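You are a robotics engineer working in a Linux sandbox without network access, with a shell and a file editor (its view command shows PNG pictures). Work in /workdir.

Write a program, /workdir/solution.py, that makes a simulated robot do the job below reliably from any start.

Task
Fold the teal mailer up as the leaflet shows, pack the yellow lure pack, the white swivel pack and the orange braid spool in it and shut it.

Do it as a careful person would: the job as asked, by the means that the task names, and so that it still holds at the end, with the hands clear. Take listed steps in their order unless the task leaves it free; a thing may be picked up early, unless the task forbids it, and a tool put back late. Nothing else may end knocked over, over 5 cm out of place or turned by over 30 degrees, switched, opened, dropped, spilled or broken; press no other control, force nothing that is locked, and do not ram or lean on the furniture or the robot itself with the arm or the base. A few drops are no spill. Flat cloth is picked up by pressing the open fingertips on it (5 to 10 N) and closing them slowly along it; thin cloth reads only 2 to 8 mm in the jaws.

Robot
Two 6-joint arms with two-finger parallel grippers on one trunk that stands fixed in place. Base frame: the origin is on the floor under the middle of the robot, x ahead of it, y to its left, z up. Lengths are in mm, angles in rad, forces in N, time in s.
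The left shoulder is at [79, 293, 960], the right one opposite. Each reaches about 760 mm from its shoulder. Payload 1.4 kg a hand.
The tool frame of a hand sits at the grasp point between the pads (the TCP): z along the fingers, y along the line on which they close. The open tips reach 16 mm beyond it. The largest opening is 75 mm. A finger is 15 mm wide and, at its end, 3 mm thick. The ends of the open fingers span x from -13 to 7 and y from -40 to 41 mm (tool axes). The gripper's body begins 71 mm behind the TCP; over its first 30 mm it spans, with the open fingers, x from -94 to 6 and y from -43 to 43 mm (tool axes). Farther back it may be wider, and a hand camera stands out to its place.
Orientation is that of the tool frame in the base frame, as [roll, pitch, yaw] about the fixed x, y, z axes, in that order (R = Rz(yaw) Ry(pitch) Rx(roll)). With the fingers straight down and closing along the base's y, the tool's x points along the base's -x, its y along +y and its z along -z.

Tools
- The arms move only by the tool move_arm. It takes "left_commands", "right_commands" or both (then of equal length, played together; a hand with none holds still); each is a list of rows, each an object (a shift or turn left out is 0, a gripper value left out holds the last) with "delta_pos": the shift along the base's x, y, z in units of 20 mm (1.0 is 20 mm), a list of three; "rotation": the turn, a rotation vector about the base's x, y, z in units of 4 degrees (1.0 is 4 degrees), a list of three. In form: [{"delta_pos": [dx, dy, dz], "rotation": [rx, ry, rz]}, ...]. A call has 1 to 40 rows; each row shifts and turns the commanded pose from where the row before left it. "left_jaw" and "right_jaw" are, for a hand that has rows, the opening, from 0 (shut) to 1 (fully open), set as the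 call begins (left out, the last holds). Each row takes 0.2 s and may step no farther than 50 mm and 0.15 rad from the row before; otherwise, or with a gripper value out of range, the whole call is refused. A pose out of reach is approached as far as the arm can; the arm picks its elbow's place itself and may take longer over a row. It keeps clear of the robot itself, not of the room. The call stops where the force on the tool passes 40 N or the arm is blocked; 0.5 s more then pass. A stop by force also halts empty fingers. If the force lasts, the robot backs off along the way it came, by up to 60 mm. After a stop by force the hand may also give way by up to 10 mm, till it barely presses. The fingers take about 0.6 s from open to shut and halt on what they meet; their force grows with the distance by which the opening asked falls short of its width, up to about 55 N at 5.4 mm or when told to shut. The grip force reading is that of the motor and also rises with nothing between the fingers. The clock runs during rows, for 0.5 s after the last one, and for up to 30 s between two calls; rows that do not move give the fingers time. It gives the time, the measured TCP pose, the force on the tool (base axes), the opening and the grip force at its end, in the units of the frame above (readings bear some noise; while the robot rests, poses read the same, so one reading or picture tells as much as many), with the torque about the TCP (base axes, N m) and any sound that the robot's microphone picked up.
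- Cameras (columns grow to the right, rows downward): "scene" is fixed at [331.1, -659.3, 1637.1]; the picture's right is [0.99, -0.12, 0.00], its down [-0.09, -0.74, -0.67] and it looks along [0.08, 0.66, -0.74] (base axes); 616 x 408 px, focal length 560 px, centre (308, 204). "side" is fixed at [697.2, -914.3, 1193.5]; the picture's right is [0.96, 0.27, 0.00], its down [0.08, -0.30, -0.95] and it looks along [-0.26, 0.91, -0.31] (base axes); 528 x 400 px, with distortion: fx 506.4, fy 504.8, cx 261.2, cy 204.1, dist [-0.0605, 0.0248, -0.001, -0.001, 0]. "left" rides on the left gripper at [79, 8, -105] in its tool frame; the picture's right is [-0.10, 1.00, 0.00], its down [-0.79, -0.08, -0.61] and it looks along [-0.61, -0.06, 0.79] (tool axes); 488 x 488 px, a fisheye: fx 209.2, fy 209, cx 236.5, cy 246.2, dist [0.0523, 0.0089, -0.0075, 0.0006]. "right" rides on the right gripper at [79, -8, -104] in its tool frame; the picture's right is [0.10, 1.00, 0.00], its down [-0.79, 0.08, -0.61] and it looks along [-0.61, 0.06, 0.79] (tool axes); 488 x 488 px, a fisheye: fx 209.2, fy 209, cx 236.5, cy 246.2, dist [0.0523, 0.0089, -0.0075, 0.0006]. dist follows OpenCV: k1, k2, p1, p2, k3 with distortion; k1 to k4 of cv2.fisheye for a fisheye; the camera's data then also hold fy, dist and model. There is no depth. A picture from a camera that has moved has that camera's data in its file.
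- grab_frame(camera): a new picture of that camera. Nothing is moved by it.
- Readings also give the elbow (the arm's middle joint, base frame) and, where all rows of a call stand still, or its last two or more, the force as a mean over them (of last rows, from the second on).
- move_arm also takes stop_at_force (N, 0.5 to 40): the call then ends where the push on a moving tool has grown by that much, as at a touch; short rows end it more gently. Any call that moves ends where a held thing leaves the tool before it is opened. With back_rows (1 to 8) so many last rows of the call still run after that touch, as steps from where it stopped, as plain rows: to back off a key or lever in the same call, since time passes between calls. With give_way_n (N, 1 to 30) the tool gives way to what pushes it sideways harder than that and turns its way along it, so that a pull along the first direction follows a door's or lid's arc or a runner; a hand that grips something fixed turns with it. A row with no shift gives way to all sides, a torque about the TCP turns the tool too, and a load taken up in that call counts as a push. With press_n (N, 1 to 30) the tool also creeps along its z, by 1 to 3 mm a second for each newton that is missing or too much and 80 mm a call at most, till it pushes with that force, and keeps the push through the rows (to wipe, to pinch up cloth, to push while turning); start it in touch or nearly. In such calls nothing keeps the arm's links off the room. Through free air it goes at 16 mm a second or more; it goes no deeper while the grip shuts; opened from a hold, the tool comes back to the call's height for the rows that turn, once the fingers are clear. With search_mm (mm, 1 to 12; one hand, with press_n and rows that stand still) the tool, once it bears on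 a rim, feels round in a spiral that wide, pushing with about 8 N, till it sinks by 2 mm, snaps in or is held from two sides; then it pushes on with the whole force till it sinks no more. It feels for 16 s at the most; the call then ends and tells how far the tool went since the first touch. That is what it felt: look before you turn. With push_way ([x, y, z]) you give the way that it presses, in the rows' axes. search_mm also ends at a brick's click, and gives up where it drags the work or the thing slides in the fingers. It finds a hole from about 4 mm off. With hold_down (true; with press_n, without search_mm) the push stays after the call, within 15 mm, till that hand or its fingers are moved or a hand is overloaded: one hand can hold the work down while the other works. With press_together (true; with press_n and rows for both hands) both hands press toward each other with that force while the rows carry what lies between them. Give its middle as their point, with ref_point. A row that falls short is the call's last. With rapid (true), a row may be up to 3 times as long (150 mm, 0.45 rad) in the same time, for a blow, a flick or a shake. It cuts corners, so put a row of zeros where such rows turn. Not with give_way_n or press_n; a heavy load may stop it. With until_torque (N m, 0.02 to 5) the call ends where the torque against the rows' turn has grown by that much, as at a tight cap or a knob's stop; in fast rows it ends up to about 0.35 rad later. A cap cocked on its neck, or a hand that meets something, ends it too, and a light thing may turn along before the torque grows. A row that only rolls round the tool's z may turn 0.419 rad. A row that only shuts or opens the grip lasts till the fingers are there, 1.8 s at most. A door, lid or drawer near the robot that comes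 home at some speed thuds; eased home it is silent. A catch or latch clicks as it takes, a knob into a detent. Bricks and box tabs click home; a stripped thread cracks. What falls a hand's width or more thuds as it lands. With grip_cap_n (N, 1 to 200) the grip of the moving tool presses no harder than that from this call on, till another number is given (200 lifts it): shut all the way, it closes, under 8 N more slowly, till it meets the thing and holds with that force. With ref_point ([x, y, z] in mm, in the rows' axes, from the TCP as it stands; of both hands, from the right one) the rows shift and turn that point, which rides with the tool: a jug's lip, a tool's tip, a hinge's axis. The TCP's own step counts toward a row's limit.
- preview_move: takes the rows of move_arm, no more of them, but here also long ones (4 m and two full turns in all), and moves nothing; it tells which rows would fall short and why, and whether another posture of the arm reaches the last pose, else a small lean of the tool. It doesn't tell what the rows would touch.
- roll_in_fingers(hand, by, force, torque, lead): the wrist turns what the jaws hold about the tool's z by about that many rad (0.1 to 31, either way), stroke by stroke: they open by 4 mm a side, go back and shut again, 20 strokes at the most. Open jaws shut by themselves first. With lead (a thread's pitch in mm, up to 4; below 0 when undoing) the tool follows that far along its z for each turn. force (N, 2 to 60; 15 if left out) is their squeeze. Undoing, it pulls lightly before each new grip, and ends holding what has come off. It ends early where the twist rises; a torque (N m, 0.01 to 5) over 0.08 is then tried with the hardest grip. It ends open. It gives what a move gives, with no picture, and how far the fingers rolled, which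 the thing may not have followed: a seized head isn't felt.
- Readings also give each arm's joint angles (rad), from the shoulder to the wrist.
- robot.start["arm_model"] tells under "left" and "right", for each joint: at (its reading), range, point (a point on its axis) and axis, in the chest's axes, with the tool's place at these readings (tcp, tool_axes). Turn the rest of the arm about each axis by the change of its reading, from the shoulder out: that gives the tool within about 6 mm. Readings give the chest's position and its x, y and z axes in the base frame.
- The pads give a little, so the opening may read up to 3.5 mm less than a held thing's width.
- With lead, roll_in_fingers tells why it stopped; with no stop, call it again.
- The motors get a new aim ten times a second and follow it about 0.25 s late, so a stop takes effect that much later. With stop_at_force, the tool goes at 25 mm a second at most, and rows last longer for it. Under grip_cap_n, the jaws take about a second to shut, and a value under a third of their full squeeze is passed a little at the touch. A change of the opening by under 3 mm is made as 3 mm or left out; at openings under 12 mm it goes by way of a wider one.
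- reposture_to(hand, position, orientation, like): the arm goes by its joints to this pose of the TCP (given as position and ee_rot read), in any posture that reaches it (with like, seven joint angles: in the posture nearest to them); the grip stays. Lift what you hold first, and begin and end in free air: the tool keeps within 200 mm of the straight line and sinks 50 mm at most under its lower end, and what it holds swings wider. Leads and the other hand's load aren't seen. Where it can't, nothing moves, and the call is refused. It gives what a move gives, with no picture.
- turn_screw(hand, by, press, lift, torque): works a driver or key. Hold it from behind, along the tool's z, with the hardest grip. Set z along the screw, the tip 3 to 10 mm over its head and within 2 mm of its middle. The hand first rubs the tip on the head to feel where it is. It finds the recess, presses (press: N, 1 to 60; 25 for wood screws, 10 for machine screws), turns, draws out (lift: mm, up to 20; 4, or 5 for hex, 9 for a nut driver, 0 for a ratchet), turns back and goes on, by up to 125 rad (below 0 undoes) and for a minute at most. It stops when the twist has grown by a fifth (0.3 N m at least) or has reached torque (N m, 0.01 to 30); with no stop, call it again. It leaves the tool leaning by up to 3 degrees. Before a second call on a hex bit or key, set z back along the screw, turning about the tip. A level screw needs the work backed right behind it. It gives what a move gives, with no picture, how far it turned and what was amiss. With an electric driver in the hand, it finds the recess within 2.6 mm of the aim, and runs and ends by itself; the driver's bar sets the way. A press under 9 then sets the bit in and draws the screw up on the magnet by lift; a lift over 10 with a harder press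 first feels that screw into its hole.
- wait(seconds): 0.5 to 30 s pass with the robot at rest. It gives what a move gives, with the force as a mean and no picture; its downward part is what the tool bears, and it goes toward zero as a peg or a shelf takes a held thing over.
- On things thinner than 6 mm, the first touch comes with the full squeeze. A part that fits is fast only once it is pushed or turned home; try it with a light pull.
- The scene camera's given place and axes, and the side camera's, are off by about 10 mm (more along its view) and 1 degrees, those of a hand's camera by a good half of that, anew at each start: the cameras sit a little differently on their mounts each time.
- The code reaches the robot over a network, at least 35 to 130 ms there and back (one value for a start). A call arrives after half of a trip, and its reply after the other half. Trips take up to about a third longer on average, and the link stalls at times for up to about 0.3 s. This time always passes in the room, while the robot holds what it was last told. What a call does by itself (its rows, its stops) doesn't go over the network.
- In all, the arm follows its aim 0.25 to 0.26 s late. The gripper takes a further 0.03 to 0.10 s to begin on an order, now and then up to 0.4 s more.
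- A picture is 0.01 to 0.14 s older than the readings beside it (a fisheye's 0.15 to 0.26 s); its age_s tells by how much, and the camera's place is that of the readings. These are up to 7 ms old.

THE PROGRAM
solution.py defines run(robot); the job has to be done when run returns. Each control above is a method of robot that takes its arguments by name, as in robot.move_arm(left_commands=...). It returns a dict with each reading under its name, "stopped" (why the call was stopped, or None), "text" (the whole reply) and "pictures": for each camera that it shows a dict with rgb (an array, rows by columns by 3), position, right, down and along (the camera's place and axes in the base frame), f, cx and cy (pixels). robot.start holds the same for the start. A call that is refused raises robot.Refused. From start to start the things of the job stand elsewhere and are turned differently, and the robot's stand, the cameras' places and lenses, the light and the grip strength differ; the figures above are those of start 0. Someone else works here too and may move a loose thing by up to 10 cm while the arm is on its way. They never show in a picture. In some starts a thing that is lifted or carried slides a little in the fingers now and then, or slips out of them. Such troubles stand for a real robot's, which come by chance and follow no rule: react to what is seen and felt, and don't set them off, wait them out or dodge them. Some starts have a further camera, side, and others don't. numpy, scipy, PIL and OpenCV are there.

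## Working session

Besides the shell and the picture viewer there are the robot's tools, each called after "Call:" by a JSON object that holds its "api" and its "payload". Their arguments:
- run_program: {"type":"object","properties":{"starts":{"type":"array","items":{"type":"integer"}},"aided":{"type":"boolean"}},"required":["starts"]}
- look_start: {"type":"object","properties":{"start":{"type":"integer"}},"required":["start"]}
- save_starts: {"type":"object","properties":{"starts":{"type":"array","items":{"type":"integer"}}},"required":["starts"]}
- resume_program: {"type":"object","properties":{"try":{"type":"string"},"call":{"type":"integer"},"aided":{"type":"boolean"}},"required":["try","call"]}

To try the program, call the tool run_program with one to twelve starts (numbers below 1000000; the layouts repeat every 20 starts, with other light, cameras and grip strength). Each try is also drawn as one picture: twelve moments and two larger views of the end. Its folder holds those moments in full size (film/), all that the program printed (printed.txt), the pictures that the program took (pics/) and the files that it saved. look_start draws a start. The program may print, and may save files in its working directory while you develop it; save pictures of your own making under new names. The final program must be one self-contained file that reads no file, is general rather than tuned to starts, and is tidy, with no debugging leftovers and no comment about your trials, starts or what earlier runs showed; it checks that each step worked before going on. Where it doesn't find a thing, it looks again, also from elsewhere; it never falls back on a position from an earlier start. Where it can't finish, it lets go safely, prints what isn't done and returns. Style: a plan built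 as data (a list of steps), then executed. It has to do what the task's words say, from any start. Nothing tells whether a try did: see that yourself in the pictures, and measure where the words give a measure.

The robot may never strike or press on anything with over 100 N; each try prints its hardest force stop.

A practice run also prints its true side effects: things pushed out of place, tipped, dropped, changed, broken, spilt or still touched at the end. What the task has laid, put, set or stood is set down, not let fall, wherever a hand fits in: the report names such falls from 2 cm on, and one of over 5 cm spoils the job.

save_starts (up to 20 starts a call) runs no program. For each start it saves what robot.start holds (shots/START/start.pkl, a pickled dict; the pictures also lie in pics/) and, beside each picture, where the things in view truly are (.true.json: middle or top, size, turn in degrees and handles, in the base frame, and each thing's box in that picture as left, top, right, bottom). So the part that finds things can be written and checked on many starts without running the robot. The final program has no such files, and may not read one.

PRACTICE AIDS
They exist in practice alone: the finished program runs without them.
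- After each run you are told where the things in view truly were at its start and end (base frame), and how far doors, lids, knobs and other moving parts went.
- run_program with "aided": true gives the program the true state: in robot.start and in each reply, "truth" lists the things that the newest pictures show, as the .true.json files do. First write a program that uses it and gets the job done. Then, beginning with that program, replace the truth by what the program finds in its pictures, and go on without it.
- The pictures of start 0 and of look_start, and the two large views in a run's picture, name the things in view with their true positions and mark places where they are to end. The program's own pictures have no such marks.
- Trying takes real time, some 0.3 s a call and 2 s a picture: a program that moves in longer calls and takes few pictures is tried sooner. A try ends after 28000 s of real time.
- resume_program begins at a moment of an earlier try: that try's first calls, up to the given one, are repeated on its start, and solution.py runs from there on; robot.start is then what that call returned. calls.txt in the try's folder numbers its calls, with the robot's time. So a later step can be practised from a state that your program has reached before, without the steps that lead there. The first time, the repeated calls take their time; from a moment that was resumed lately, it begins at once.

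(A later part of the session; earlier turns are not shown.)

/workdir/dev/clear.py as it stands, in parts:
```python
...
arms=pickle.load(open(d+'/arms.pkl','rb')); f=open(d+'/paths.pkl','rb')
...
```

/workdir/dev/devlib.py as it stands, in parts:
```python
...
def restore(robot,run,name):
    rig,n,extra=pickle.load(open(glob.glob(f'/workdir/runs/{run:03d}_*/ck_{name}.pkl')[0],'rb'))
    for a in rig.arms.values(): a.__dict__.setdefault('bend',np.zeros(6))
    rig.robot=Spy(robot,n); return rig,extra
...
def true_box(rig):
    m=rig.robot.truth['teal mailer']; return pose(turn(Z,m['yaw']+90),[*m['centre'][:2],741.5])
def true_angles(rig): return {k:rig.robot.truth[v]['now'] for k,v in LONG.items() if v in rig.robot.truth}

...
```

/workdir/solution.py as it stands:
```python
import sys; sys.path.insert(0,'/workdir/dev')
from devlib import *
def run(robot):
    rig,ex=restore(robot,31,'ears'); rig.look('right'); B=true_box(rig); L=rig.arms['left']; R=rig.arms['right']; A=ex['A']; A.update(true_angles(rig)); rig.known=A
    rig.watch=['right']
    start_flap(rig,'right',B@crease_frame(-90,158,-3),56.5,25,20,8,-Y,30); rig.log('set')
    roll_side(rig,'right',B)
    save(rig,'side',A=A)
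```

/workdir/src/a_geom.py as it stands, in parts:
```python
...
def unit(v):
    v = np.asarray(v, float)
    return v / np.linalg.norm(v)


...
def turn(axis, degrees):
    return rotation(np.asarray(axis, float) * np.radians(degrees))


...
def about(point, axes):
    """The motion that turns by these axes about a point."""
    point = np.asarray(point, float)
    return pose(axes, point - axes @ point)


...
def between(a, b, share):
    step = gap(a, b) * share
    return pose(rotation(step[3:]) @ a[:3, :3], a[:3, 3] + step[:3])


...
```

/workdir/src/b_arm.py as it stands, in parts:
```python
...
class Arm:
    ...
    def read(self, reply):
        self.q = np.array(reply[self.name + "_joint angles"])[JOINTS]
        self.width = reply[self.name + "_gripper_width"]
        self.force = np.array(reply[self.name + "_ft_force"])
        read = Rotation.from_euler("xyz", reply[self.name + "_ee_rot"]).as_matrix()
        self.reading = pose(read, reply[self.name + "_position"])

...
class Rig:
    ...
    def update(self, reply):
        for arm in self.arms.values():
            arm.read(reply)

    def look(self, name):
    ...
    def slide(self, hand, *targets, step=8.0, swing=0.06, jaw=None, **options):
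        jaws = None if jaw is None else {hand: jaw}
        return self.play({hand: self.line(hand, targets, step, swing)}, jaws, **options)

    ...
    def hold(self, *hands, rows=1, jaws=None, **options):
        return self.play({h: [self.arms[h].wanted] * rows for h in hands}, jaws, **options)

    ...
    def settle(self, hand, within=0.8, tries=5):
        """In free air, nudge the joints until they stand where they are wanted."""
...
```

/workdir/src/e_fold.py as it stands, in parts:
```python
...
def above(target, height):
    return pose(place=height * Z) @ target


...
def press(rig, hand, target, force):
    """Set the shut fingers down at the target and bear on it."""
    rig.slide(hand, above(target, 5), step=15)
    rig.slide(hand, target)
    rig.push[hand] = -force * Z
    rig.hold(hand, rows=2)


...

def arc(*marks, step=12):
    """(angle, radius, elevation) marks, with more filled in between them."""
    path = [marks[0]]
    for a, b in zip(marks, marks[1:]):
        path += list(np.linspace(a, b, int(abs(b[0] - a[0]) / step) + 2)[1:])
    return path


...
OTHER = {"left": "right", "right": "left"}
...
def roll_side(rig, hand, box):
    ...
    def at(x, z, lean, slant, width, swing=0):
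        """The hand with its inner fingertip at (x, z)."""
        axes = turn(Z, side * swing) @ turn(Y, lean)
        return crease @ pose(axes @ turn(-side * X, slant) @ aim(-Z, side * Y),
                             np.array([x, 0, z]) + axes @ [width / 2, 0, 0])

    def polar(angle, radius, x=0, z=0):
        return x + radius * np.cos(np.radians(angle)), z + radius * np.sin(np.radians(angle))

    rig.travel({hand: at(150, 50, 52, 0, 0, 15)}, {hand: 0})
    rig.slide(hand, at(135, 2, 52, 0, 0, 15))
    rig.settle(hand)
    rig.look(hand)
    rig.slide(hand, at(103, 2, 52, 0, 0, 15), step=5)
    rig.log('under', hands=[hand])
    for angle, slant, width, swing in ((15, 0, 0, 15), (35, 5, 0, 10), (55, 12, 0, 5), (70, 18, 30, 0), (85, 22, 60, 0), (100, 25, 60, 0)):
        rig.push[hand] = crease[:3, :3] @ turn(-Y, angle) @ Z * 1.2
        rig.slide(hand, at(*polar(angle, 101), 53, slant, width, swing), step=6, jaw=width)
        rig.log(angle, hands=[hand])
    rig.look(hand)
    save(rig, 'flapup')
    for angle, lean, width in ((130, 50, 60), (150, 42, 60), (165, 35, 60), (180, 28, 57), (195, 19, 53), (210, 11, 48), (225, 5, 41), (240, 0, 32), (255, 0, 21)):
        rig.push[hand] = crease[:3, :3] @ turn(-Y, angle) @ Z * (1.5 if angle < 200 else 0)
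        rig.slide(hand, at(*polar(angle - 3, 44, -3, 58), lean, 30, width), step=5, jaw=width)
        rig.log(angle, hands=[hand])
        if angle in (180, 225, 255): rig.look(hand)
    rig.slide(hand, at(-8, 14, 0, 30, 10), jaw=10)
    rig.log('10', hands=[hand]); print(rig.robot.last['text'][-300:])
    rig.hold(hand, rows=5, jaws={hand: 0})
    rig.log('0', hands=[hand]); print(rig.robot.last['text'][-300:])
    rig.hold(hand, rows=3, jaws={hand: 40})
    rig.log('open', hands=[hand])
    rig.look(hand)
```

Call:
{"api": "resume_program", "payload": {"try": "031_start8", "call": 271, "aided": true}}

```text
start 8: the program ran to its end; ended at 572 s after 48 calls; force stops 0; side effects: order front is still touched; order right front ear is still touched; picture: runs/033_start8/film.png
truly, at the start (base frame, mm): teal mailer middle [347.0, 160.0, 741.0], turned -90.0 degrees; yellow lure pack middle [494.0, -191.0, 762.0], turned -89.0 degrees; teal mailer inside top [351.0, 160.0, 743.0], turned -90.0 degrees; white swivel pack middle [354.0, -203.0, 761.0], turned -89.0 degrees; orange braid spool middle [426.0, -172.0, 761.0], turned -89.0 degrees; teal mailer right inner wall middle [348.0, -27.0, 741.0], turned to 0.0 degrees (shut 90.0, open 0.0); teal mailer front wall middle [264.0, 160.0, 741.0], turned to 0.0 degrees (shut 90.0, open 0.0); teal mailer right wall top middle [348.0, 5.0, 741.0], turned to 0.0 degrees (shut 90.0, open 0.0); order board middle [426.0, -192.0, 746.0], turned -89.0 degrees; teal mailer right front ear middle [266.0, 46.0, 741.0], turned to -0.0 degrees (shut 90.0, open 0.0); teal mailer right outer wall middle [348.0, 37.0, 741.0], turned to -0.0 degrees (shut 90.0, open 0.0); teal mailer back wall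 middle [430.0, 160.0, 741.0], turned to -0.0 degrees (shut 90.0, open 0.0); teal mailer left front ear middle [265.0, 273.0, 741.0], turned to -0.0 degrees (shut 90.0, open 0.0); teal mailer left outer wall middle [347.0, 282.0, 741.0], turned to -0.0 degrees (shut 90.0, open 0.0); teal mailer right back ear middle [429.0, 47.0, 741.0], turned to 0.0 degrees (shut 90.0, open 0.0); teal mailer left wall top middle [346.0, 315.0, 741.0], turned to 0.0 degrees (shut 90.0, open 0.0)
truly, at the end (base frame, mm): teal mailer middle [426.0, 207.0, 742.0], turned -90.0 degrees; yellow lure pack middle [494.0, -191.0, 762.0], turned -89.0 degrees; teal mailer inside top [430.0, 207.0, 743.0], turned -90.0 degrees; white swivel pack middle [354.0, -203.0, 761.0], turned -89.0 degrees; orange braid spool middle [426.0, -172.0, 761.0], turned -89.0 degrees; teal mailer right front ear middle [385.0, 100.0, 771.0], turned to 45.0 degrees (shut 90.0, open 0.0); teal mailer right outer wall middle [427.0, 85.0, 742.0], turned to 0.1 degrees (shut 90.0, open 0.0); teal mailer right back ear middle [468.0, 111.0, 775.0], turned to 75.6 degrees (shut 90.0, open 0.0); teal mailer left front ear middle [367.0, 320.0, 769.0], turned to -0.7 degrees (shut 90.0, open 0.0); teal mailer front wall middle [368.0, 207.0, 770.0], turned to 81.5 degrees (shut 90.0, open 0.0); teal mailer right wall top middle [427.0, 52.0, 742.0], turned to -1.5 degrees (shut 90.0, open 0.0); teal mailer left outer wall middle [426.0, 330.0, 742.0], turned to 0.9 degrees (shut 90.0, open 0.0); teal mailer right inner wall middle [427.0, 20.0, 743.0], turned to 4.6 degrees (shut 90.0, open 0.0); teal mailer back wall middle [490.0, 207.0, 769.0], turned to 70.3 degrees (shut 90.0, open 0.0); teal mailer left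 wall top middle [426.0, 362.0, 742.0], turned to -0.0 degrees (shut 90.0, open 0.0); teal mailer right lid wing middle [517.0, 104.0, 846.0], turned to 0.1 degrees (shut 90.0, open 0.0)
truly, parts that move: teal mailer right inner wall turns from 90 (shut) to 0 (open) degrees: 0 at the start, -0.1 to 19.2 on the way, 4.6 at the end; teal mailer front wall turns from 90 (shut) to 0 (open) degrees: 0 at the start, 0 to 81.9 on the way, 81.5 at the end; teal mailer right wall top turns from 90 (shut) to 0 (open) degrees: 0 at the start, -1.6 to 13.8 on the way, -1.5 at the end; teal mailer right front ear turns from 90 (shut) to 0 (open) degrees: -0 at the start, -0 to 83.8 on the way, 45 at the end; teal mailer right outer wall turns from 90 (shut) to 0 (open) degrees: -0 at the start, -0.2 to 0.3 on the way, 0.1 at the end; teal mailer back wall turns from 90 (shut) to 0 (open) degrees: -0 at the start, -0 to 70.3 on the way, 70.3 at the end; teal mailer left front ear turns from 90 (shut) to 0 (open) degrees: -0 at the start, -0.8 to -0 on the way, -0.7 at the end; teal mailer left outer wall turns from 90 (shut) to 0 (open) degrees: -0 at the start, -0 to 1 on the way, 0.9 at the end
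held r -3,-175,17 m -1,-2,0 w62 f 0,-4,22 box 425,206,0 0 F=82 RBE=76 RFE=83 RIW=19 RWT=13
set r 0,-172,62 m 3,0,0 w74 f 1,2,-1 box 425,206,1 0 RIW=5 RWT=1
under r 2,-194,6 m 2,4,4 w0 f -1,0,1 box 426,207,1 0 B=70 RWT=-2
15 r 5,-190,31 m 5,3,6 w0 f 1,0,-2 box 426,207,1 0 
35 r 4,-173,66 m 5,5,8 w0 f 0,0,-1 box 426,207,1 0 
55 r 1,-147,89 m 1,6,6 w0 f 0,0,-2 box 426,207,1 0 
70 r 0,-132,91 m 0,6,7 w30 f 0,-1,2 box 426,207,1 0 
85 r -1,-116,83 m -1,6,6 w60 f 0,0,0 box 426,207,1 0 
100 r -1,-91,80 m -1,4,4 w60 f -1,-1,2 box 426,207,1 0 
CHECKPOINT flapup call 303
130 r -5,-81,70 m -4,4,-1 w60 f -1,-2,2 box 426,207,1 0 
150 r 0,-74,64 m 0,3,1 w60 f -2,-1,2 box 426,207,1 0 
165 r -1,-75,51 m -1,0,-4 w60 f -2,-3,0 box 426,207,1 0 
180 r -3,-75,41 m -3,-2,-7 w57 f -3,-2,0 box 426,207,1 0 
195 r -3,-77,35 m -3,-3,-6 w53 f -2,-3,1 box 426,207,1 0 
210 r 5,-70,40 m 5,6,6 w48 f -2,-3,1 box 426,207,1 0 RFE=79
225 r 4,-73,32 m 4,6,4 w41 f -2,-4,1 box 426,207,1 0 RFE=74
240 r 2,-80,24 m 2,4,2 w32 f -2,-3,0 box 426,207,1 0 RFE=67
255 r -1,-87,15 m 2,0,0 w21 f 2,4,-1 box 426,207,1 0 RFE=54
10 r -1,-88,16 m 1,3,2 w10 f 1,4,0 box 426,207,1 0 RFE=58
_grasp_force: 0.1
right_joint angles: [0.923, 1.082, 0.0, 1.028, 0.693, 1.976, 0.969]
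right_elbow: [212.9, -97.8, 1084.1]
right joints allow a turn about the tool's z of: [1.047, -3.142]
chest position: [-0.2, -0.1, 960.0]
chest axes: [[1.0, 0.0, 0.0002], [0.0, 1.0, 0.0001], [-0.0002, -0.0001, 1.0]]
0 r -1,-89,14 m 1,2,1 w0 f 4,4,-1 box 426,207,1 0 RFE=62
_grasp_force: 39.9
right_joint angles: [0.922, 1.08, 0.0, 1.038, 0.686, 1.974, 0.969]
right_elbow: [212.8, -98.9, 1083.9]
right joints allow a turn about the tool's z of: [1.047, -3.142]
chest position: [-0.2, -0.1, 960.0]
chest axes: [[1.0, 0.0, 0.0002], [0.0, 1.0, 0.0001], [-0.0002, -0.0001, 1.0]]
open r 0,-88,15 m 2,3,1 w40 f 2,4,-1 box 426,207,1 0 RFE=45
CHECKPOINT side call 319
```

```bash
cd /workdir; python3 - <<'EOF'
s=open('/workdir/src/e_fold.py').read()
s=s.replace("""    rig.slide(hand, at(135, 2, 52, 0, 0, 15))
    rig.settle(hand)
    rig.look(hand)
    rig.slide(hand, at(103, 2, 52, 0, 0, 15), step=5)
""","""    scoop(rig, hand, at(135, 0.5, 52, 0, 0, 15), at(103, 0.5, 52, 0, 0, 15))
""")
s=s.replace("def arc(",'''def scoop(rig, hand, start, end):
    """Slide the shut fingers along the table, under a flap's raised edge."""
    press(rig, hand, start, 2.0)
    rig.push[hand] = rig.push[hand] + 1.2 * unit(gap(start, end)[:3])
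    rig.slide(hand, end, step=5)


def arc(''')
s=s.replace("; print(rig.robot.last['text'][-300:])","; print([l for l in rig.robot.last['text'].split('\\n') if 'sound' in l or 'click' in l], rig.robot.last.keys())",1).replace("; print(rig.robot.last['text'][-300:])","; print([l for l in rig.robot.last['text'].split('\\n') if 'sound' in l or 'click' in l])")
open('/workdir/src/e_fold.py','w').write(s)
EOF
sed -i 's/56.5,25,20,8/56.5,35,20,8/' solution.py
```

```text
(no output)
```

Call:
{"api": "resume_program", "payload": {"try": "031_start8", "call": 271, "aided": true}}

```text
start 8: the program crashed; ended at 526 s after 19 calls; force stops 0; side effects: order front is still touched; order right side is still touched; order right roll is still touched; order right inner is still touched; order right front ear is still touched; picture: runs/034_start8/film.png
truly, at the start (base frame, mm): teal mailer middle [347.0, 160.0, 741.0], turned -90.0 degrees; yellow lure pack middle [494.0, -191.0, 762.0], turned -89.0 degrees; teal mailer inside top [351.0, 160.0, 743.0], turned -90.0 degrees; white swivel pack middle [354.0, -203.0, 761.0], turned -89.0 degrees; orange braid spool middle [426.0, -172.0, 761.0], turned -89.0 degrees; teal mailer right inner wall middle [348.0, -27.0, 741.0], turned to 0.0 degrees (shut 90.0, open 0.0); teal mailer front wall middle [264.0, 160.0, 741.0], turned to 0.0 degrees (shut 90.0, open 0.0); teal mailer right wall top middle [348.0, 5.0, 741.0], turned to 0.0 degrees (shut 90.0, open 0.0); order board middle [426.0, -192.0, 746.0], turned -89.0 degrees; teal mailer right front ear middle [266.0, 46.0, 741.0], turned to -0.0 degrees (shut 90.0, open 0.0); teal mailer right outer wall middle [348.0, 37.0, 741.0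], turned to -0.0 degrees (shut 90.0, open 0.0); teal mailer back wall middle [430.0, 160.0, 741.0], turned to -0.0 degrees (shut 90.0, open 0.0); teal mailer left front ear middle [265.0, 273.0, 741.0], turned to -0.0 degrees (shut 90.0, open 0.0); teal mailer left outer wall middle [347.0, 282.0, 741.0], turned to -0.0 degrees (shut 90.0, open 0.0); teal mailer right back ear middle [429.0, 47.0, 741.0], turned to 0.0 degrees (shut 90.0, open 0.0); teal mailer left wall top middle [346.0, 315.0, 741.0], turned to 0.0 degrees (shut 90.0, open 0.0)
truly, at the end (base frame, mm): teal mailer middle [425.0, 206.0, 742.0], turned -90.0 degrees; yellow lure pack middle [494.0, -191.0, 762.0], turned -89.0 degrees; teal mailer inside top [429.0, 206.0, 743.0], turned -90.0 degrees; white swivel pack middle [354.0, -203.0, 761.0], turned -89.0 degrees; orange braid spool middle [426.0, -172.0, 761.0], turned -89.0 degrees; teal mailer right inner wall middle [424.0, 25.0, 759.0], turned to 25.7 degrees (shut 90.0, open 0.0); teal mailer right wall top middle [424.0, 51.0, 742.0], turned to 10.0 degrees (shut 90.0, open 0.0); teal mailer left front ear middle [367.0, 320.0, 769.0], turned to -0.7 degrees (shut 90.0, open 0.0); teal mailer right outer wall middle [424.0, 83.0, 741.0], turned to -0.2 degrees (shut 90.0, open 0.0); teal mailer front wall middle [367.0, 206.0, 770.0], turned to 81.8 degrees (shut 90.0, open 0.0); teal mailer right front ear middle [390.0, 115.0, 772.0], turned to 87.5 degrees (shut 90.0, open 0.0); teal mailer right back ear middle [466.0, 110.0, 775.0], turned to 75.7 degrees (shut 90.0, open 0.0); teal mailer left outer wall middle [426.0, 328.0, 742.0], turned to 0.9 degrees (shut 90.0, open 0.0); teal mailer left wall top middle [426.0, 361.0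, 742.0], turned to -0.0 degrees (shut 90.0, open 0.0); teal mailer left back ear middle [489.0, 319.0, 767.0], turned to -0.9 degrees (shut 90.0, open 0.0); teal mailer back wall middle [489.0, 206.0, 769.0], turned to 70.3 degrees (shut 90.0, open 0.0)
truly, parts that move: teal mailer right inner wall turns from 90 (shut) to 0 (open) degrees: 0 at the start, -0.2 to 25.7 on the way, 25.7 at the end; teal mailer front wall turns from 90 (shut) to 0 (open) degrees: 0 at the start, 0 to 81.9 on the way, 81.8 at the end; teal mailer right wall top turns from 90 (shut) to 0 (open) degrees: 0 at the start, 0 to 13.8 on the way, 10 at the end; teal mailer right front ear turns from 90 (shut) to 0 (open) degrees: -0 at the start, -0 to 87.5 on the way, 87.5 at the end; teal mailer right outer wall turns from 90 (shut) to 0 (open) degrees: -0 at the start, -0.2 to 0.3 on the way, -0.2 at the end; teal mailer back wall turns from 90 (shut) to 0 (open) degrees: -0 at the start, -0 to 70.3 on the way, 70.3 at the end; teal mailer left front ear turns from 90 (shut) to 0 (open) degrees: -0 at the start, -0.8 to -0 on the way, -0.7 at the end; teal mailer left outer wall turns from 90 (shut) to 0 (open) degrees: -0 at the start, -0 to 1 on the way, 0.9 at the end
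Traceback (most recent call last):
  File "solution.py", line 6, in run
    start_flap(rig,'right',B@crease_frame(-90,158,-3),56.5,35,20,8,-Y,30); rig.log('set')
    ~~~~~~~~~~^^^^^^^^^^^^^^^^^^^^^^^^^^^^^^^^^^^^^^^^^^^^^^^^^^^^^^^^^^^
  File "/workdir/src/e_fold.py", line 64, in start_flap
    rig.slide(hand, straddle(tilt, arm.width))
    ~~~~~~~~~^^^^^^^^^^^^^^^^^^^^^^^^^^^^^^^^^
  File "/workdir/src/b_arm.py", line 208, in slide
    return self.play({hand: self.line(hand, targets, step, swing)}, jaws, **options)
                            ~~~~~~~~~^^^^^^^^^^^^^^^^^^^^^^^^^^^^
  File "/workdir/src/b_arm.py", line 201, in line
    raise Trouble(f"the {hand} hand cannot reach {target[:3, 3].round()}")
a_geom.Trouble: the right hand cannot reach [422.  40. 762.]
```

```bash
cd /workdir; python3 - <<'EOF'
s=open('/workdir/src/e_fold.py').read()
s=s.replace("""    scoop(rig, hand, at(135, 0.5, 52, 0, 0, 15), at(103, 0.5, 52, 0, 0, 15))
""","""    holder = OTHER[hand]
    grip = rig.arms[holder].tip(rig.arms[holder].wanted)
    rig.push[holder] = np.zeros(3)
    rig.slide(holder, above(about(grip[:3, 3], turn(side * box[:3, 0], 3.5)) @ grip, 9))
    rig.log('tipped', hands=[holder])
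    rig.look(hand)
    scoop(rig, hand, at(135, 0.5, 52, 0, 0, 15), at(106, 0.5, 52, 0, 0, 15))
    rig.log('under', hands=[hand])
    rig.slide(holder, grip)
    rig.push[holder] = -12 * Z
    rig.hold(holder, rows=2)
""")
open('/workdir/src/e_fold.py','w').write(s)
EOF
sed -i '/start_flap/d' solution.py
```

```text
(no output)
```

Call:
{"api": "resume_program", "payload": {"try": "031_start8", "call": 271, "aided": true}}

```text
start 8: the program ran to its end; ended at 533 s after 33 calls; force stops 1, the hardest at 40 N; side effects: order front is still touched; picture: runs/035_start8/film.png
truly, at the start (base frame, mm): teal mailer middle [347.0, 160.0, 741.0], turned -90.0 degrees; yellow lure pack middle [494.0, -191.0, 762.0], turned -89.0 degrees; teal mailer inside top [351.0, 160.0, 743.0], turned -90.0 degrees; white swivel pack middle [354.0, -203.0, 761.0], turned -89.0 degrees; orange braid spool middle [426.0, -172.0, 761.0], turned -89.0 degrees; teal mailer right inner wall middle [348.0, -27.0, 741.0], turned to 0.0 degrees (shut 90.0, open 0.0); teal mailer front wall middle [264.0, 160.0, 741.0], turned to 0.0 degrees (shut 90.0, open 0.0); teal mailer right wall top middle [348.0, 5.0, 741.0], turned to 0.0 degrees (shut 90.0, open 0.0); order board middle [426.0, -192.0, 746.0], turned -89.0 degrees; teal mailer right front ear middle [266.0, 46.0, 741.0], turned to -0.0 degrees (shut 90.0, open 0.0); teal mailer right outer wall middle [348.0, 37.0, 741.0], turned to -0.0 degrees (shut 90.0, open 0.0); teal mailer back wall middle [430.0, 160.0, 741.0], turned to -0.0 degrees (shut 90.0, open 0.0); teal mailer left front ear middle [265.0, 273.0, 741.0], turned to -0.0 degrees (shut 90.0, open 0.0); teal mailer left outer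 wall middle [347.0, 282.0, 741.0], turned to -0.0 degrees (shut 90.0, open 0.0); teal mailer right back ear middle [429.0, 47.0, 741.0], turned to 0.0 degrees (shut 90.0, open 0.0); teal mailer left wall top middle [346.0, 315.0, 741.0], turned to 0.0 degrees (shut 90.0, open 0.0)
truly, at the end (base frame, mm): teal mailer middle [424.0, 205.0, 742.0], turned -90.0 degrees; yellow lure pack middle [494.0, -191.0, 762.0], turned -89.0 degrees; teal mailer inside top [428.0, 205.0, 743.0], turned -90.0 degrees; white swivel pack middle [354.0, -203.0, 761.0], turned -89.0 degrees; orange braid spool middle [426.0, -172.0, 761.0], turned -89.0 degrees; teal mailer right front ear middle [390.0, 112.0, 772.0], turned to 82.7 degrees (shut 90.0, open 0.0); teal mailer right outer wall middle [424.0, 83.0, 742.0], turned to 0.2 degrees (shut 90.0, open 0.0); teal mailer left front ear middle [365.0, 319.0, 769.0], turned to -0.7 degrees (shut 90.0, open 0.0); teal mailer right back ear middle [466.0, 110.0, 775.0], turned to 75.7 degrees (shut 90.0, open 0.0); teal mailer front wall middle [366.0, 205.0, 770.0], turned to 83.2 degrees (shut 90.0, open 0.0); teal mailer right wall top middle [425.0, 51.0, 742.0], turned to -0.0 degrees (shut 90.0, open 0.0); teal mailer left outer wall middle [423.0, 328.0, 742.0], turned to 0.8 degrees (shut 90.0, open 0.0); teal mailer right inner wall middle [425.0, 19.0, 742.0], turned to -0.0 degrees (shut 90.0, open 0.0); teal mailer back wall middle [487.0, 206.0, 769.0], turned to 70.5 degrees (shut 90.0, open 0.0); teal mailer left wall top middle [423.0, 360.0, 742.0], turned to -0.0 degrees (shut 90.0, open 0.0); teal mailer right lid wing middle [515.0, 103.0, 847.0], turned to 0.1 degrees (shut 90.0, open 0.0)
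truly, parts that move: teal mailer right inner wall turns from 90 (shut) to 0 (open) degrees: 0 at the start, 0 to 0 on the way, -0 at the end; teal mailer front wall turns from 90 (shut) to 0 (open) degrees: 0 at the start, 0 to 83.3 on the way, 83.2 at the end; teal mailer right wall top turns from 90 (shut) to 0 (open) degrees: 0 at the start, 0 to 0 on the way, -0 at the end; teal mailer right front ear turns from 90 (shut) to 0 (open) degrees: -0 at the start, -0 to 90 on the way, 82.7 at the end; teal mailer right outer wall turns from 90 (shut) to 0 (open) degrees: -0 at the start, -0 to 0.3 on the way, 0.2 at the end; teal mailer back wall turns from 90 (shut) to 0 (open) degrees: -0 at the start, -0 to 70.5 on the way, 70.5 at the end; teal mailer left front ear turns from 90 (shut) to 0 (open) degrees: -0 at the start, -0.8 to -0 on the way, -0.7 at the end; teal mailer left outer wall turns from 90 (shut) to 0 (open) degrees: -0 at the start, -0 to 1.9 on the way, 0.8 at the end
tipped l -59,57,39 m 0,2,-2 w3 f 0,-1,-2 box 424,207,6 0 t3 B=70 F=80 LOW=2
The arm was stopped: stopped in row 5 (right hand): the force on the tool passed its limit at 40 N (the readings are from after the stop); the commanded pose is now the measured one
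under r 5,-219,0 m 0,0,0 w0 f 0,0,1 box 423,206,7 0 t4 RBE=76
under r 5,-219,0 m 0,0,0 w0 f 0,0,-1 box 423,206,1 0 F=83 RFE=83
15 r 4,-189,30 m 2,3,4 w0 f 1,-1,-1 box 423,206,1 0 
35 r 4,-171,64 m 1,5,7 w0 f 0,0,-2 box 423,206,1 0 
55 r 1,-146,89 m -1,7,7 w0 f 0,-1,-2 box 423,206,1 0 
70 r 1,-132,91 m -2,5,7 w30 f 0,0,1 box 423,206,1 0 
85 r -1,-115,82 m -4,6,5 w60 f 1,0,2 box 423,206,1 0 
100 r -3,-91,77 m -6,4,1 w60 f -2,-2,1 box 423,206,1 0 
CHECKPOINT flapup call 288
130 r -5,-81,67 m -8,3,-4 w60 f -1,-2,1 box 423,206,1 0 RFE=84
150 r -1,-75,61 m -4,2,-1 w60 f -1,-2,2 box 423,206,1 0 
165 r -1,-74,51 m -4,-1,-4 w60 f -2,-2,2 box 423,206,1 0 
180 r -4,-76,38 m -7,-4,-9 w57 f -2,-2,0 box 423,206,1 0 
195 r -2,-77,32 m -5,-5,-9 w53 f -2,-4,1 box 423,205,1 0 RFE=83
210 r 4,-71,38 m 1,3,4 w48 f -3,-3,1 box 423,205,1 0 RFE=85
225 r 4,-73,31 m 1,5,4 w41 f -2,-3,1 box 423,205,1 0 RFE=86
240 r 2,-78,23 m -1,4,1 w32 f -2,-4,0 box 423,205,1 0 
255 r -3,-88,13 m -4,-3,-3 w21 f 2,4,-1 box 423,205,1 0 RFE=83
10 r -3,-90,12 m -3,-1,-2 w10 f 2,4,-1 box 423,205,1 0 RFE=87
[] dict_keys(['stopped', 'text', 't', 'left_position', 'left_ee_rot', 'left_ft_force', 'left_torque', 'left_gripper_width', 'left_grasp_force', 'left_joint angles', 'left_elbow', 'right_position', 'right_ee_rot', 'right_ft_force', 'right_torque', 'right_gripper_width', 'right_grasp_force', 'right_joint angles', 'right_elbow', "right joints allow a turn about the tool's z of", 'chest position', 'chest axes', 'stops so far', 'truth', 'pictures'])
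0 r -3,-90,11 m -3,-1,-2 w2 f 2,3,0 box 424,205,1 0 RFE=90
[]
open r -3,-90,11 m -3,-1,-2 w40 f 2,3,-1 box 424,205,1 0 RFE=83
CHECKPOINT side call 304
```

```bash
cd /workdir; sed -n 272,282p runs/035_start8/calls.txt | cut -c1-250; python3 dev/clear.py 35 271 280 | cut -c1-200; cat > solution.py <<'EOF'
import sys; sys.path.insert(0,'/workdir/dev')
from devlib import *
import e_fold
def scoop(rig,hand,start,end):
    press(rig, hand, start, 2.0); rig.log('down',hands=[hand])
    rig.push[hand] = rig.push[hand] + 1.2 * unit(gap(start, end)[:3])
    for k in np.linspace(0,1,9):
        ok=rig.slide(hand, between(start,end,k), step=5); rig.log(k,hands=[hand])
        if not ok: print(rig.robot.last['text'][:600]); break
    rig.look(hand)
    raise SystemExit
e_fold.scoop=scoop
def run(robot):
    rig,ex=restore(robot,31,'ears'); rig.look('right'); B=true_box(rig); L=rig.arms['left']; R=rig.arms['right']; A=ex['A']; A.update(true_angles(rig)); rig.known=A
    try: roll_side(rig,'right',B)
    except SystemExit: pass
EOF
```

```text
272 498.7 s grab_frame
273 500.3 s move_arm
274 501.5 s move_arm
275 501.6 s grab_frame
276 503.0 s move_arm
277 503.8 s move_arm
278 504.8 s move_arm
279 506.3 s move_arm
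280 507.3 s move_arm
281 508.3 s move_arm
282 510.4 s move_arm
273 run:6 roll_side:185 | l.fing-front=0@2/2
275 roll_side:188 scoop:77 press:33 | r-BOARD=0@4/4
276 roll_side:188 scoop:77 press:34 | r-BOARD=0@0/1
278 run:6 roll_side:188 scoop:79 | r-BOARD=0@0/6
279 run:6 roll_side:190 | l.fing-front=0@1/2
```

Call:
{"api": "resume_program", "payload": {"try": "031_start8", "call": 271, "aided": true}}

```text
start 8: the program ran to its end; ended at 512 s after 17 calls; force stops 0; side effects: order front is still touched; order right inner is still touched; picture: runs/036_start8/film.png
truly, at the start (base frame, mm): teal mailer middle [347.0, 160.0, 741.0], turned -90.0 degrees; yellow lure pack middle [494.0, -191.0, 762.0], turned -89.0 degrees; teal mailer inside top [351.0, 160.0, 743.0], turned -90.0 degrees; white swivel pack middle [354.0, -203.0, 761.0], turned -89.0 degrees; orange braid spool middle [426.0, -172.0, 761.0], turned -89.0 degrees; teal mailer right inner wall middle [348.0, -27.0, 741.0], turned to 0.0 degrees (shut 90.0, open 0.0); teal mailer front wall middle [264.0, 160.0, 741.0], turned to 0.0 degrees (shut 90.0, open 0.0); teal mailer right wall top middle [348.0, 5.0, 741.0], turned to 0.0 degrees (shut 90.0, open 0.0); order board middle [426.0, -192.0, 746.0], turned -89.0 degrees; teal mailer right front ear middle [266.0, 46.0, 741.0], turned to -0.0 degrees (shut 90.0, open 0.0); teal mailer right outer wall middle [348.0, 37.0, 741.0], turned to -0.0 degrees (shut 90.0, open 0.0); teal mailer back wall middle [430.0, 160.0, 741.0], turned to -0.0 degrees (shut 90.0, open 0.0); teal mailer left front ear middle [265.0, 273.0, 741.0], turned to -0.0 degrees (shut 90.0, open 0.0); teal mailer left outer wall middle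 [347.0, 282.0, 741.0], turned to -0.0 degrees (shut 90.0, open 0.0); teal mailer right back ear middle [429.0, 47.0, 741.0], turned to 0.0 degrees (shut 90.0, open 0.0); teal mailer left wall top middle [346.0, 315.0, 741.0], turned to 0.0 degrees (shut 90.0, open 0.0)
truly, at the end (base frame, mm): teal mailer middle [424.0, 206.0, 748.0], turned -90.0 degrees; yellow lure pack middle [494.0, -191.0, 762.0], turned -89.0 degrees; teal mailer inside top [428.0, 206.0, 750.0], turned -90.0 degrees; white swivel pack middle [354.0, -203.0, 761.0], turned -89.0 degrees; orange braid spool middle [426.0, -172.0, 761.0], turned -89.0 degrees; teal mailer right inner wall middle [423.0, 20.0, 756.0], turned to -0.0 degrees (shut 90.0, open 0.0); teal mailer left front ear middle [366.0, 321.0, 774.0], turned to -0.7 degrees (shut 90.0, open 0.0); teal mailer right wall top middle [423.0, 51.0, 754.0], turned to -0.0 degrees (shut 90.0, open 0.0); teal mailer front wall middle [366.0, 207.0, 780.0], turned to 79.3 degrees (shut 90.0, open 0.0); teal mailer right outer wall middle [423.0, 84.0, 753.0], turned to 0.3 degrees (shut 90.0, open 0.0); teal mailer left outer wall middle [424.0, 328.0, 745.0], turned to 2.0 degrees (shut 90.0, open 0.0); teal mailer left wall top middle [424.0, 361.0, 745.0], turned to -0.0 degrees (shut 90.0, open 0.0); teal mailer right back ear middle [467.0, 111.0, 783.0], turned to 75.7 degrees (shut 90.0, open 0.0); teal mailer right front ear middle [389.0, 114.0, 785.0], turned to 82.6 degrees (shut 90.0, open 0.0); teal mailer left back ear middle [489.0, 320.0, 766.0], turned to -0.9 degrees (shut 90.0, open 0.0); teal mailer back wall middle [489.0, 207.0, 772.0], turned to 70.3 degrees (shut 90.0, open 0.0)
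truly, parts that move: teal mailer right inner wall turns from 90 (shut) to 0 (open) degrees: 0 at the start, 0 to 0 on the way, -0 at the end; teal mailer front wall turns from 90 (shut) to 0 (open) degrees: 0 at the start, 0 to 81.9 on the way, 79.3 at the end; teal mailer right wall top turns from 90 (shut) to 0 (open) degrees: 0 at the start, 0 to 0 on the way, -0 at the end; teal mailer right front ear turns from 90 (shut) to 0 (open) degrees: -0 at the start, -0 to 82.6 on the way, 82.6 at the end; teal mailer right outer wall turns from 90 (shut) to 0 (open) degrees: -0 at the start, -0 to 0.3 on the way, 0.3 at the end; teal mailer back wall turns from 90 (shut) to 0 (open) degrees: -0 at the start, -0 to 70.3 on the way, 70.3 at the end; teal mailer left front ear turns from 90 (shut) to 0 (open) degrees: -0 at the start, -0.8 to -0 on the way, -0.7 at the end; teal mailer left outer wall turns from 90 (shut) to 0 (open) degrees: -0 at the start, -0 to 2 on the way, 2 at the end
tipped l -59,57,39 m 0,2,-2 w3 f 0,-1,-2 box 424,207,6 0 t3 B=70 F=80 LOW=2
down r 2,-229,0 m 1,0,-1 w0 f -1,0,4 box 424,206,7 0 t3 RBE=76
0.0 r 2,-229,0 m 1,0,-1 w0 f -2,-2,4 box 424,206,7 0 t4 
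0.125 r 3,-227,0 m 1,-2,-1 w0 f -1,-4,3 box 424,206,7 0 t4 
0.25 r 3,-225,0 m 1,-3,-1 w0 f -2,-4,4 box 424,206,7 0 t4 
0.375 r 3,-223,0 m 1,-4,-1 w0 f -3,-8,7 box 424,206,7 0 t4 
0.5 r 3,-219,0 m 1,-4,-1 w0 f -2,-6,6 box 424,206,7 0 t4 
0.625 r 3,-216,0 m 2,-5,-1 w0 f -4,-8,7 box 424,206,7 0 t4 
0.75 r 4,-213,0 m 2,-6,-1 w0 f -4,-8,8 box 424,206,7 0 t4 RFE=83
0.875 r 2,-209,0 m 1,-5,-1 w0 f -2,-3,4 box 424,206,7 0 t4 
1.0 r 3,-206,0 m 1,-6,-1 w0 f -3,-6,5 box 424,206,7 0 t4
```

```bash
cd /workdir; ls; ls src dev runs | head -100; wc -l src/*.py dev/*.py; cat solution.py
```

```text
dev
pics
runs
shots
solution.py
src
start0
tmp
dev:
__pycache__
base.py
cam.py
clear.py
devlib.py
kin.py
mont.py
shape.py

runs:
002_start8
003_start3
003_start8
004_start3
004_start8
005_start8
006_start6
006_start8
007_start8
008_start8
009_start8
010_start8
011_start8
012_start8
013_start8
014_start8
015_start8
016_start8
017_start8
018_start8
019_start8
020_start8
021_start8
022_start8
023_start8
024_start8
025_start8
026_start8
027_start8
028_start8
029_start8
030_start8
031_start8
032_start8
033_start8
034_start8
035_start8
036_start8

src:
__pycache__
a_geom.py
b_arm.py
c_blank.py
d_calib.py
e_fold.py
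  156 src/a_geom.py
  263 src/b_arm.py
  164 src/c_blank.py
  122 src/d_calib.py
  211 src/e_fold.py
   31 dev/base.py
   27 dev/cam.py
   36 dev/clear.py
   65 dev/devlib.py
   33 dev/kin.py
   19 dev/mont.py
   78 dev/shape.py
 1205 total
import sys; sys.path.insert(0,'/workdir/dev')
from devlib import *
import e_fold
def scoop(rig,hand,start,end):
    press(rig, hand, start, 2.0); rig.log('down',hands=[hand])
    rig.push[hand] = rig.push[hand] + 1.2 * unit(gap(start, end)[:3])
    for k in np.linspace(0,1,9):
        ok=rig.slide(hand, between(start,end,k), step=5); rig.log(k,hands=[hand])
        if not ok: print(rig.robot.last['text'][:600]); break
    rig.look(hand)
    raise SystemExit
e_fold.scoop=scoop
def run(robot):
    rig,ex=restore(robot,31,'ears'); rig.look('right'); B=true_box(rig); L=rig.arms['left']; R=rig.arms['right']; A=ex['A']; A.update(true_angles(rig)); rig.known=A
    try: roll_side(rig,'right',B)
    except SystemExit: pass
```

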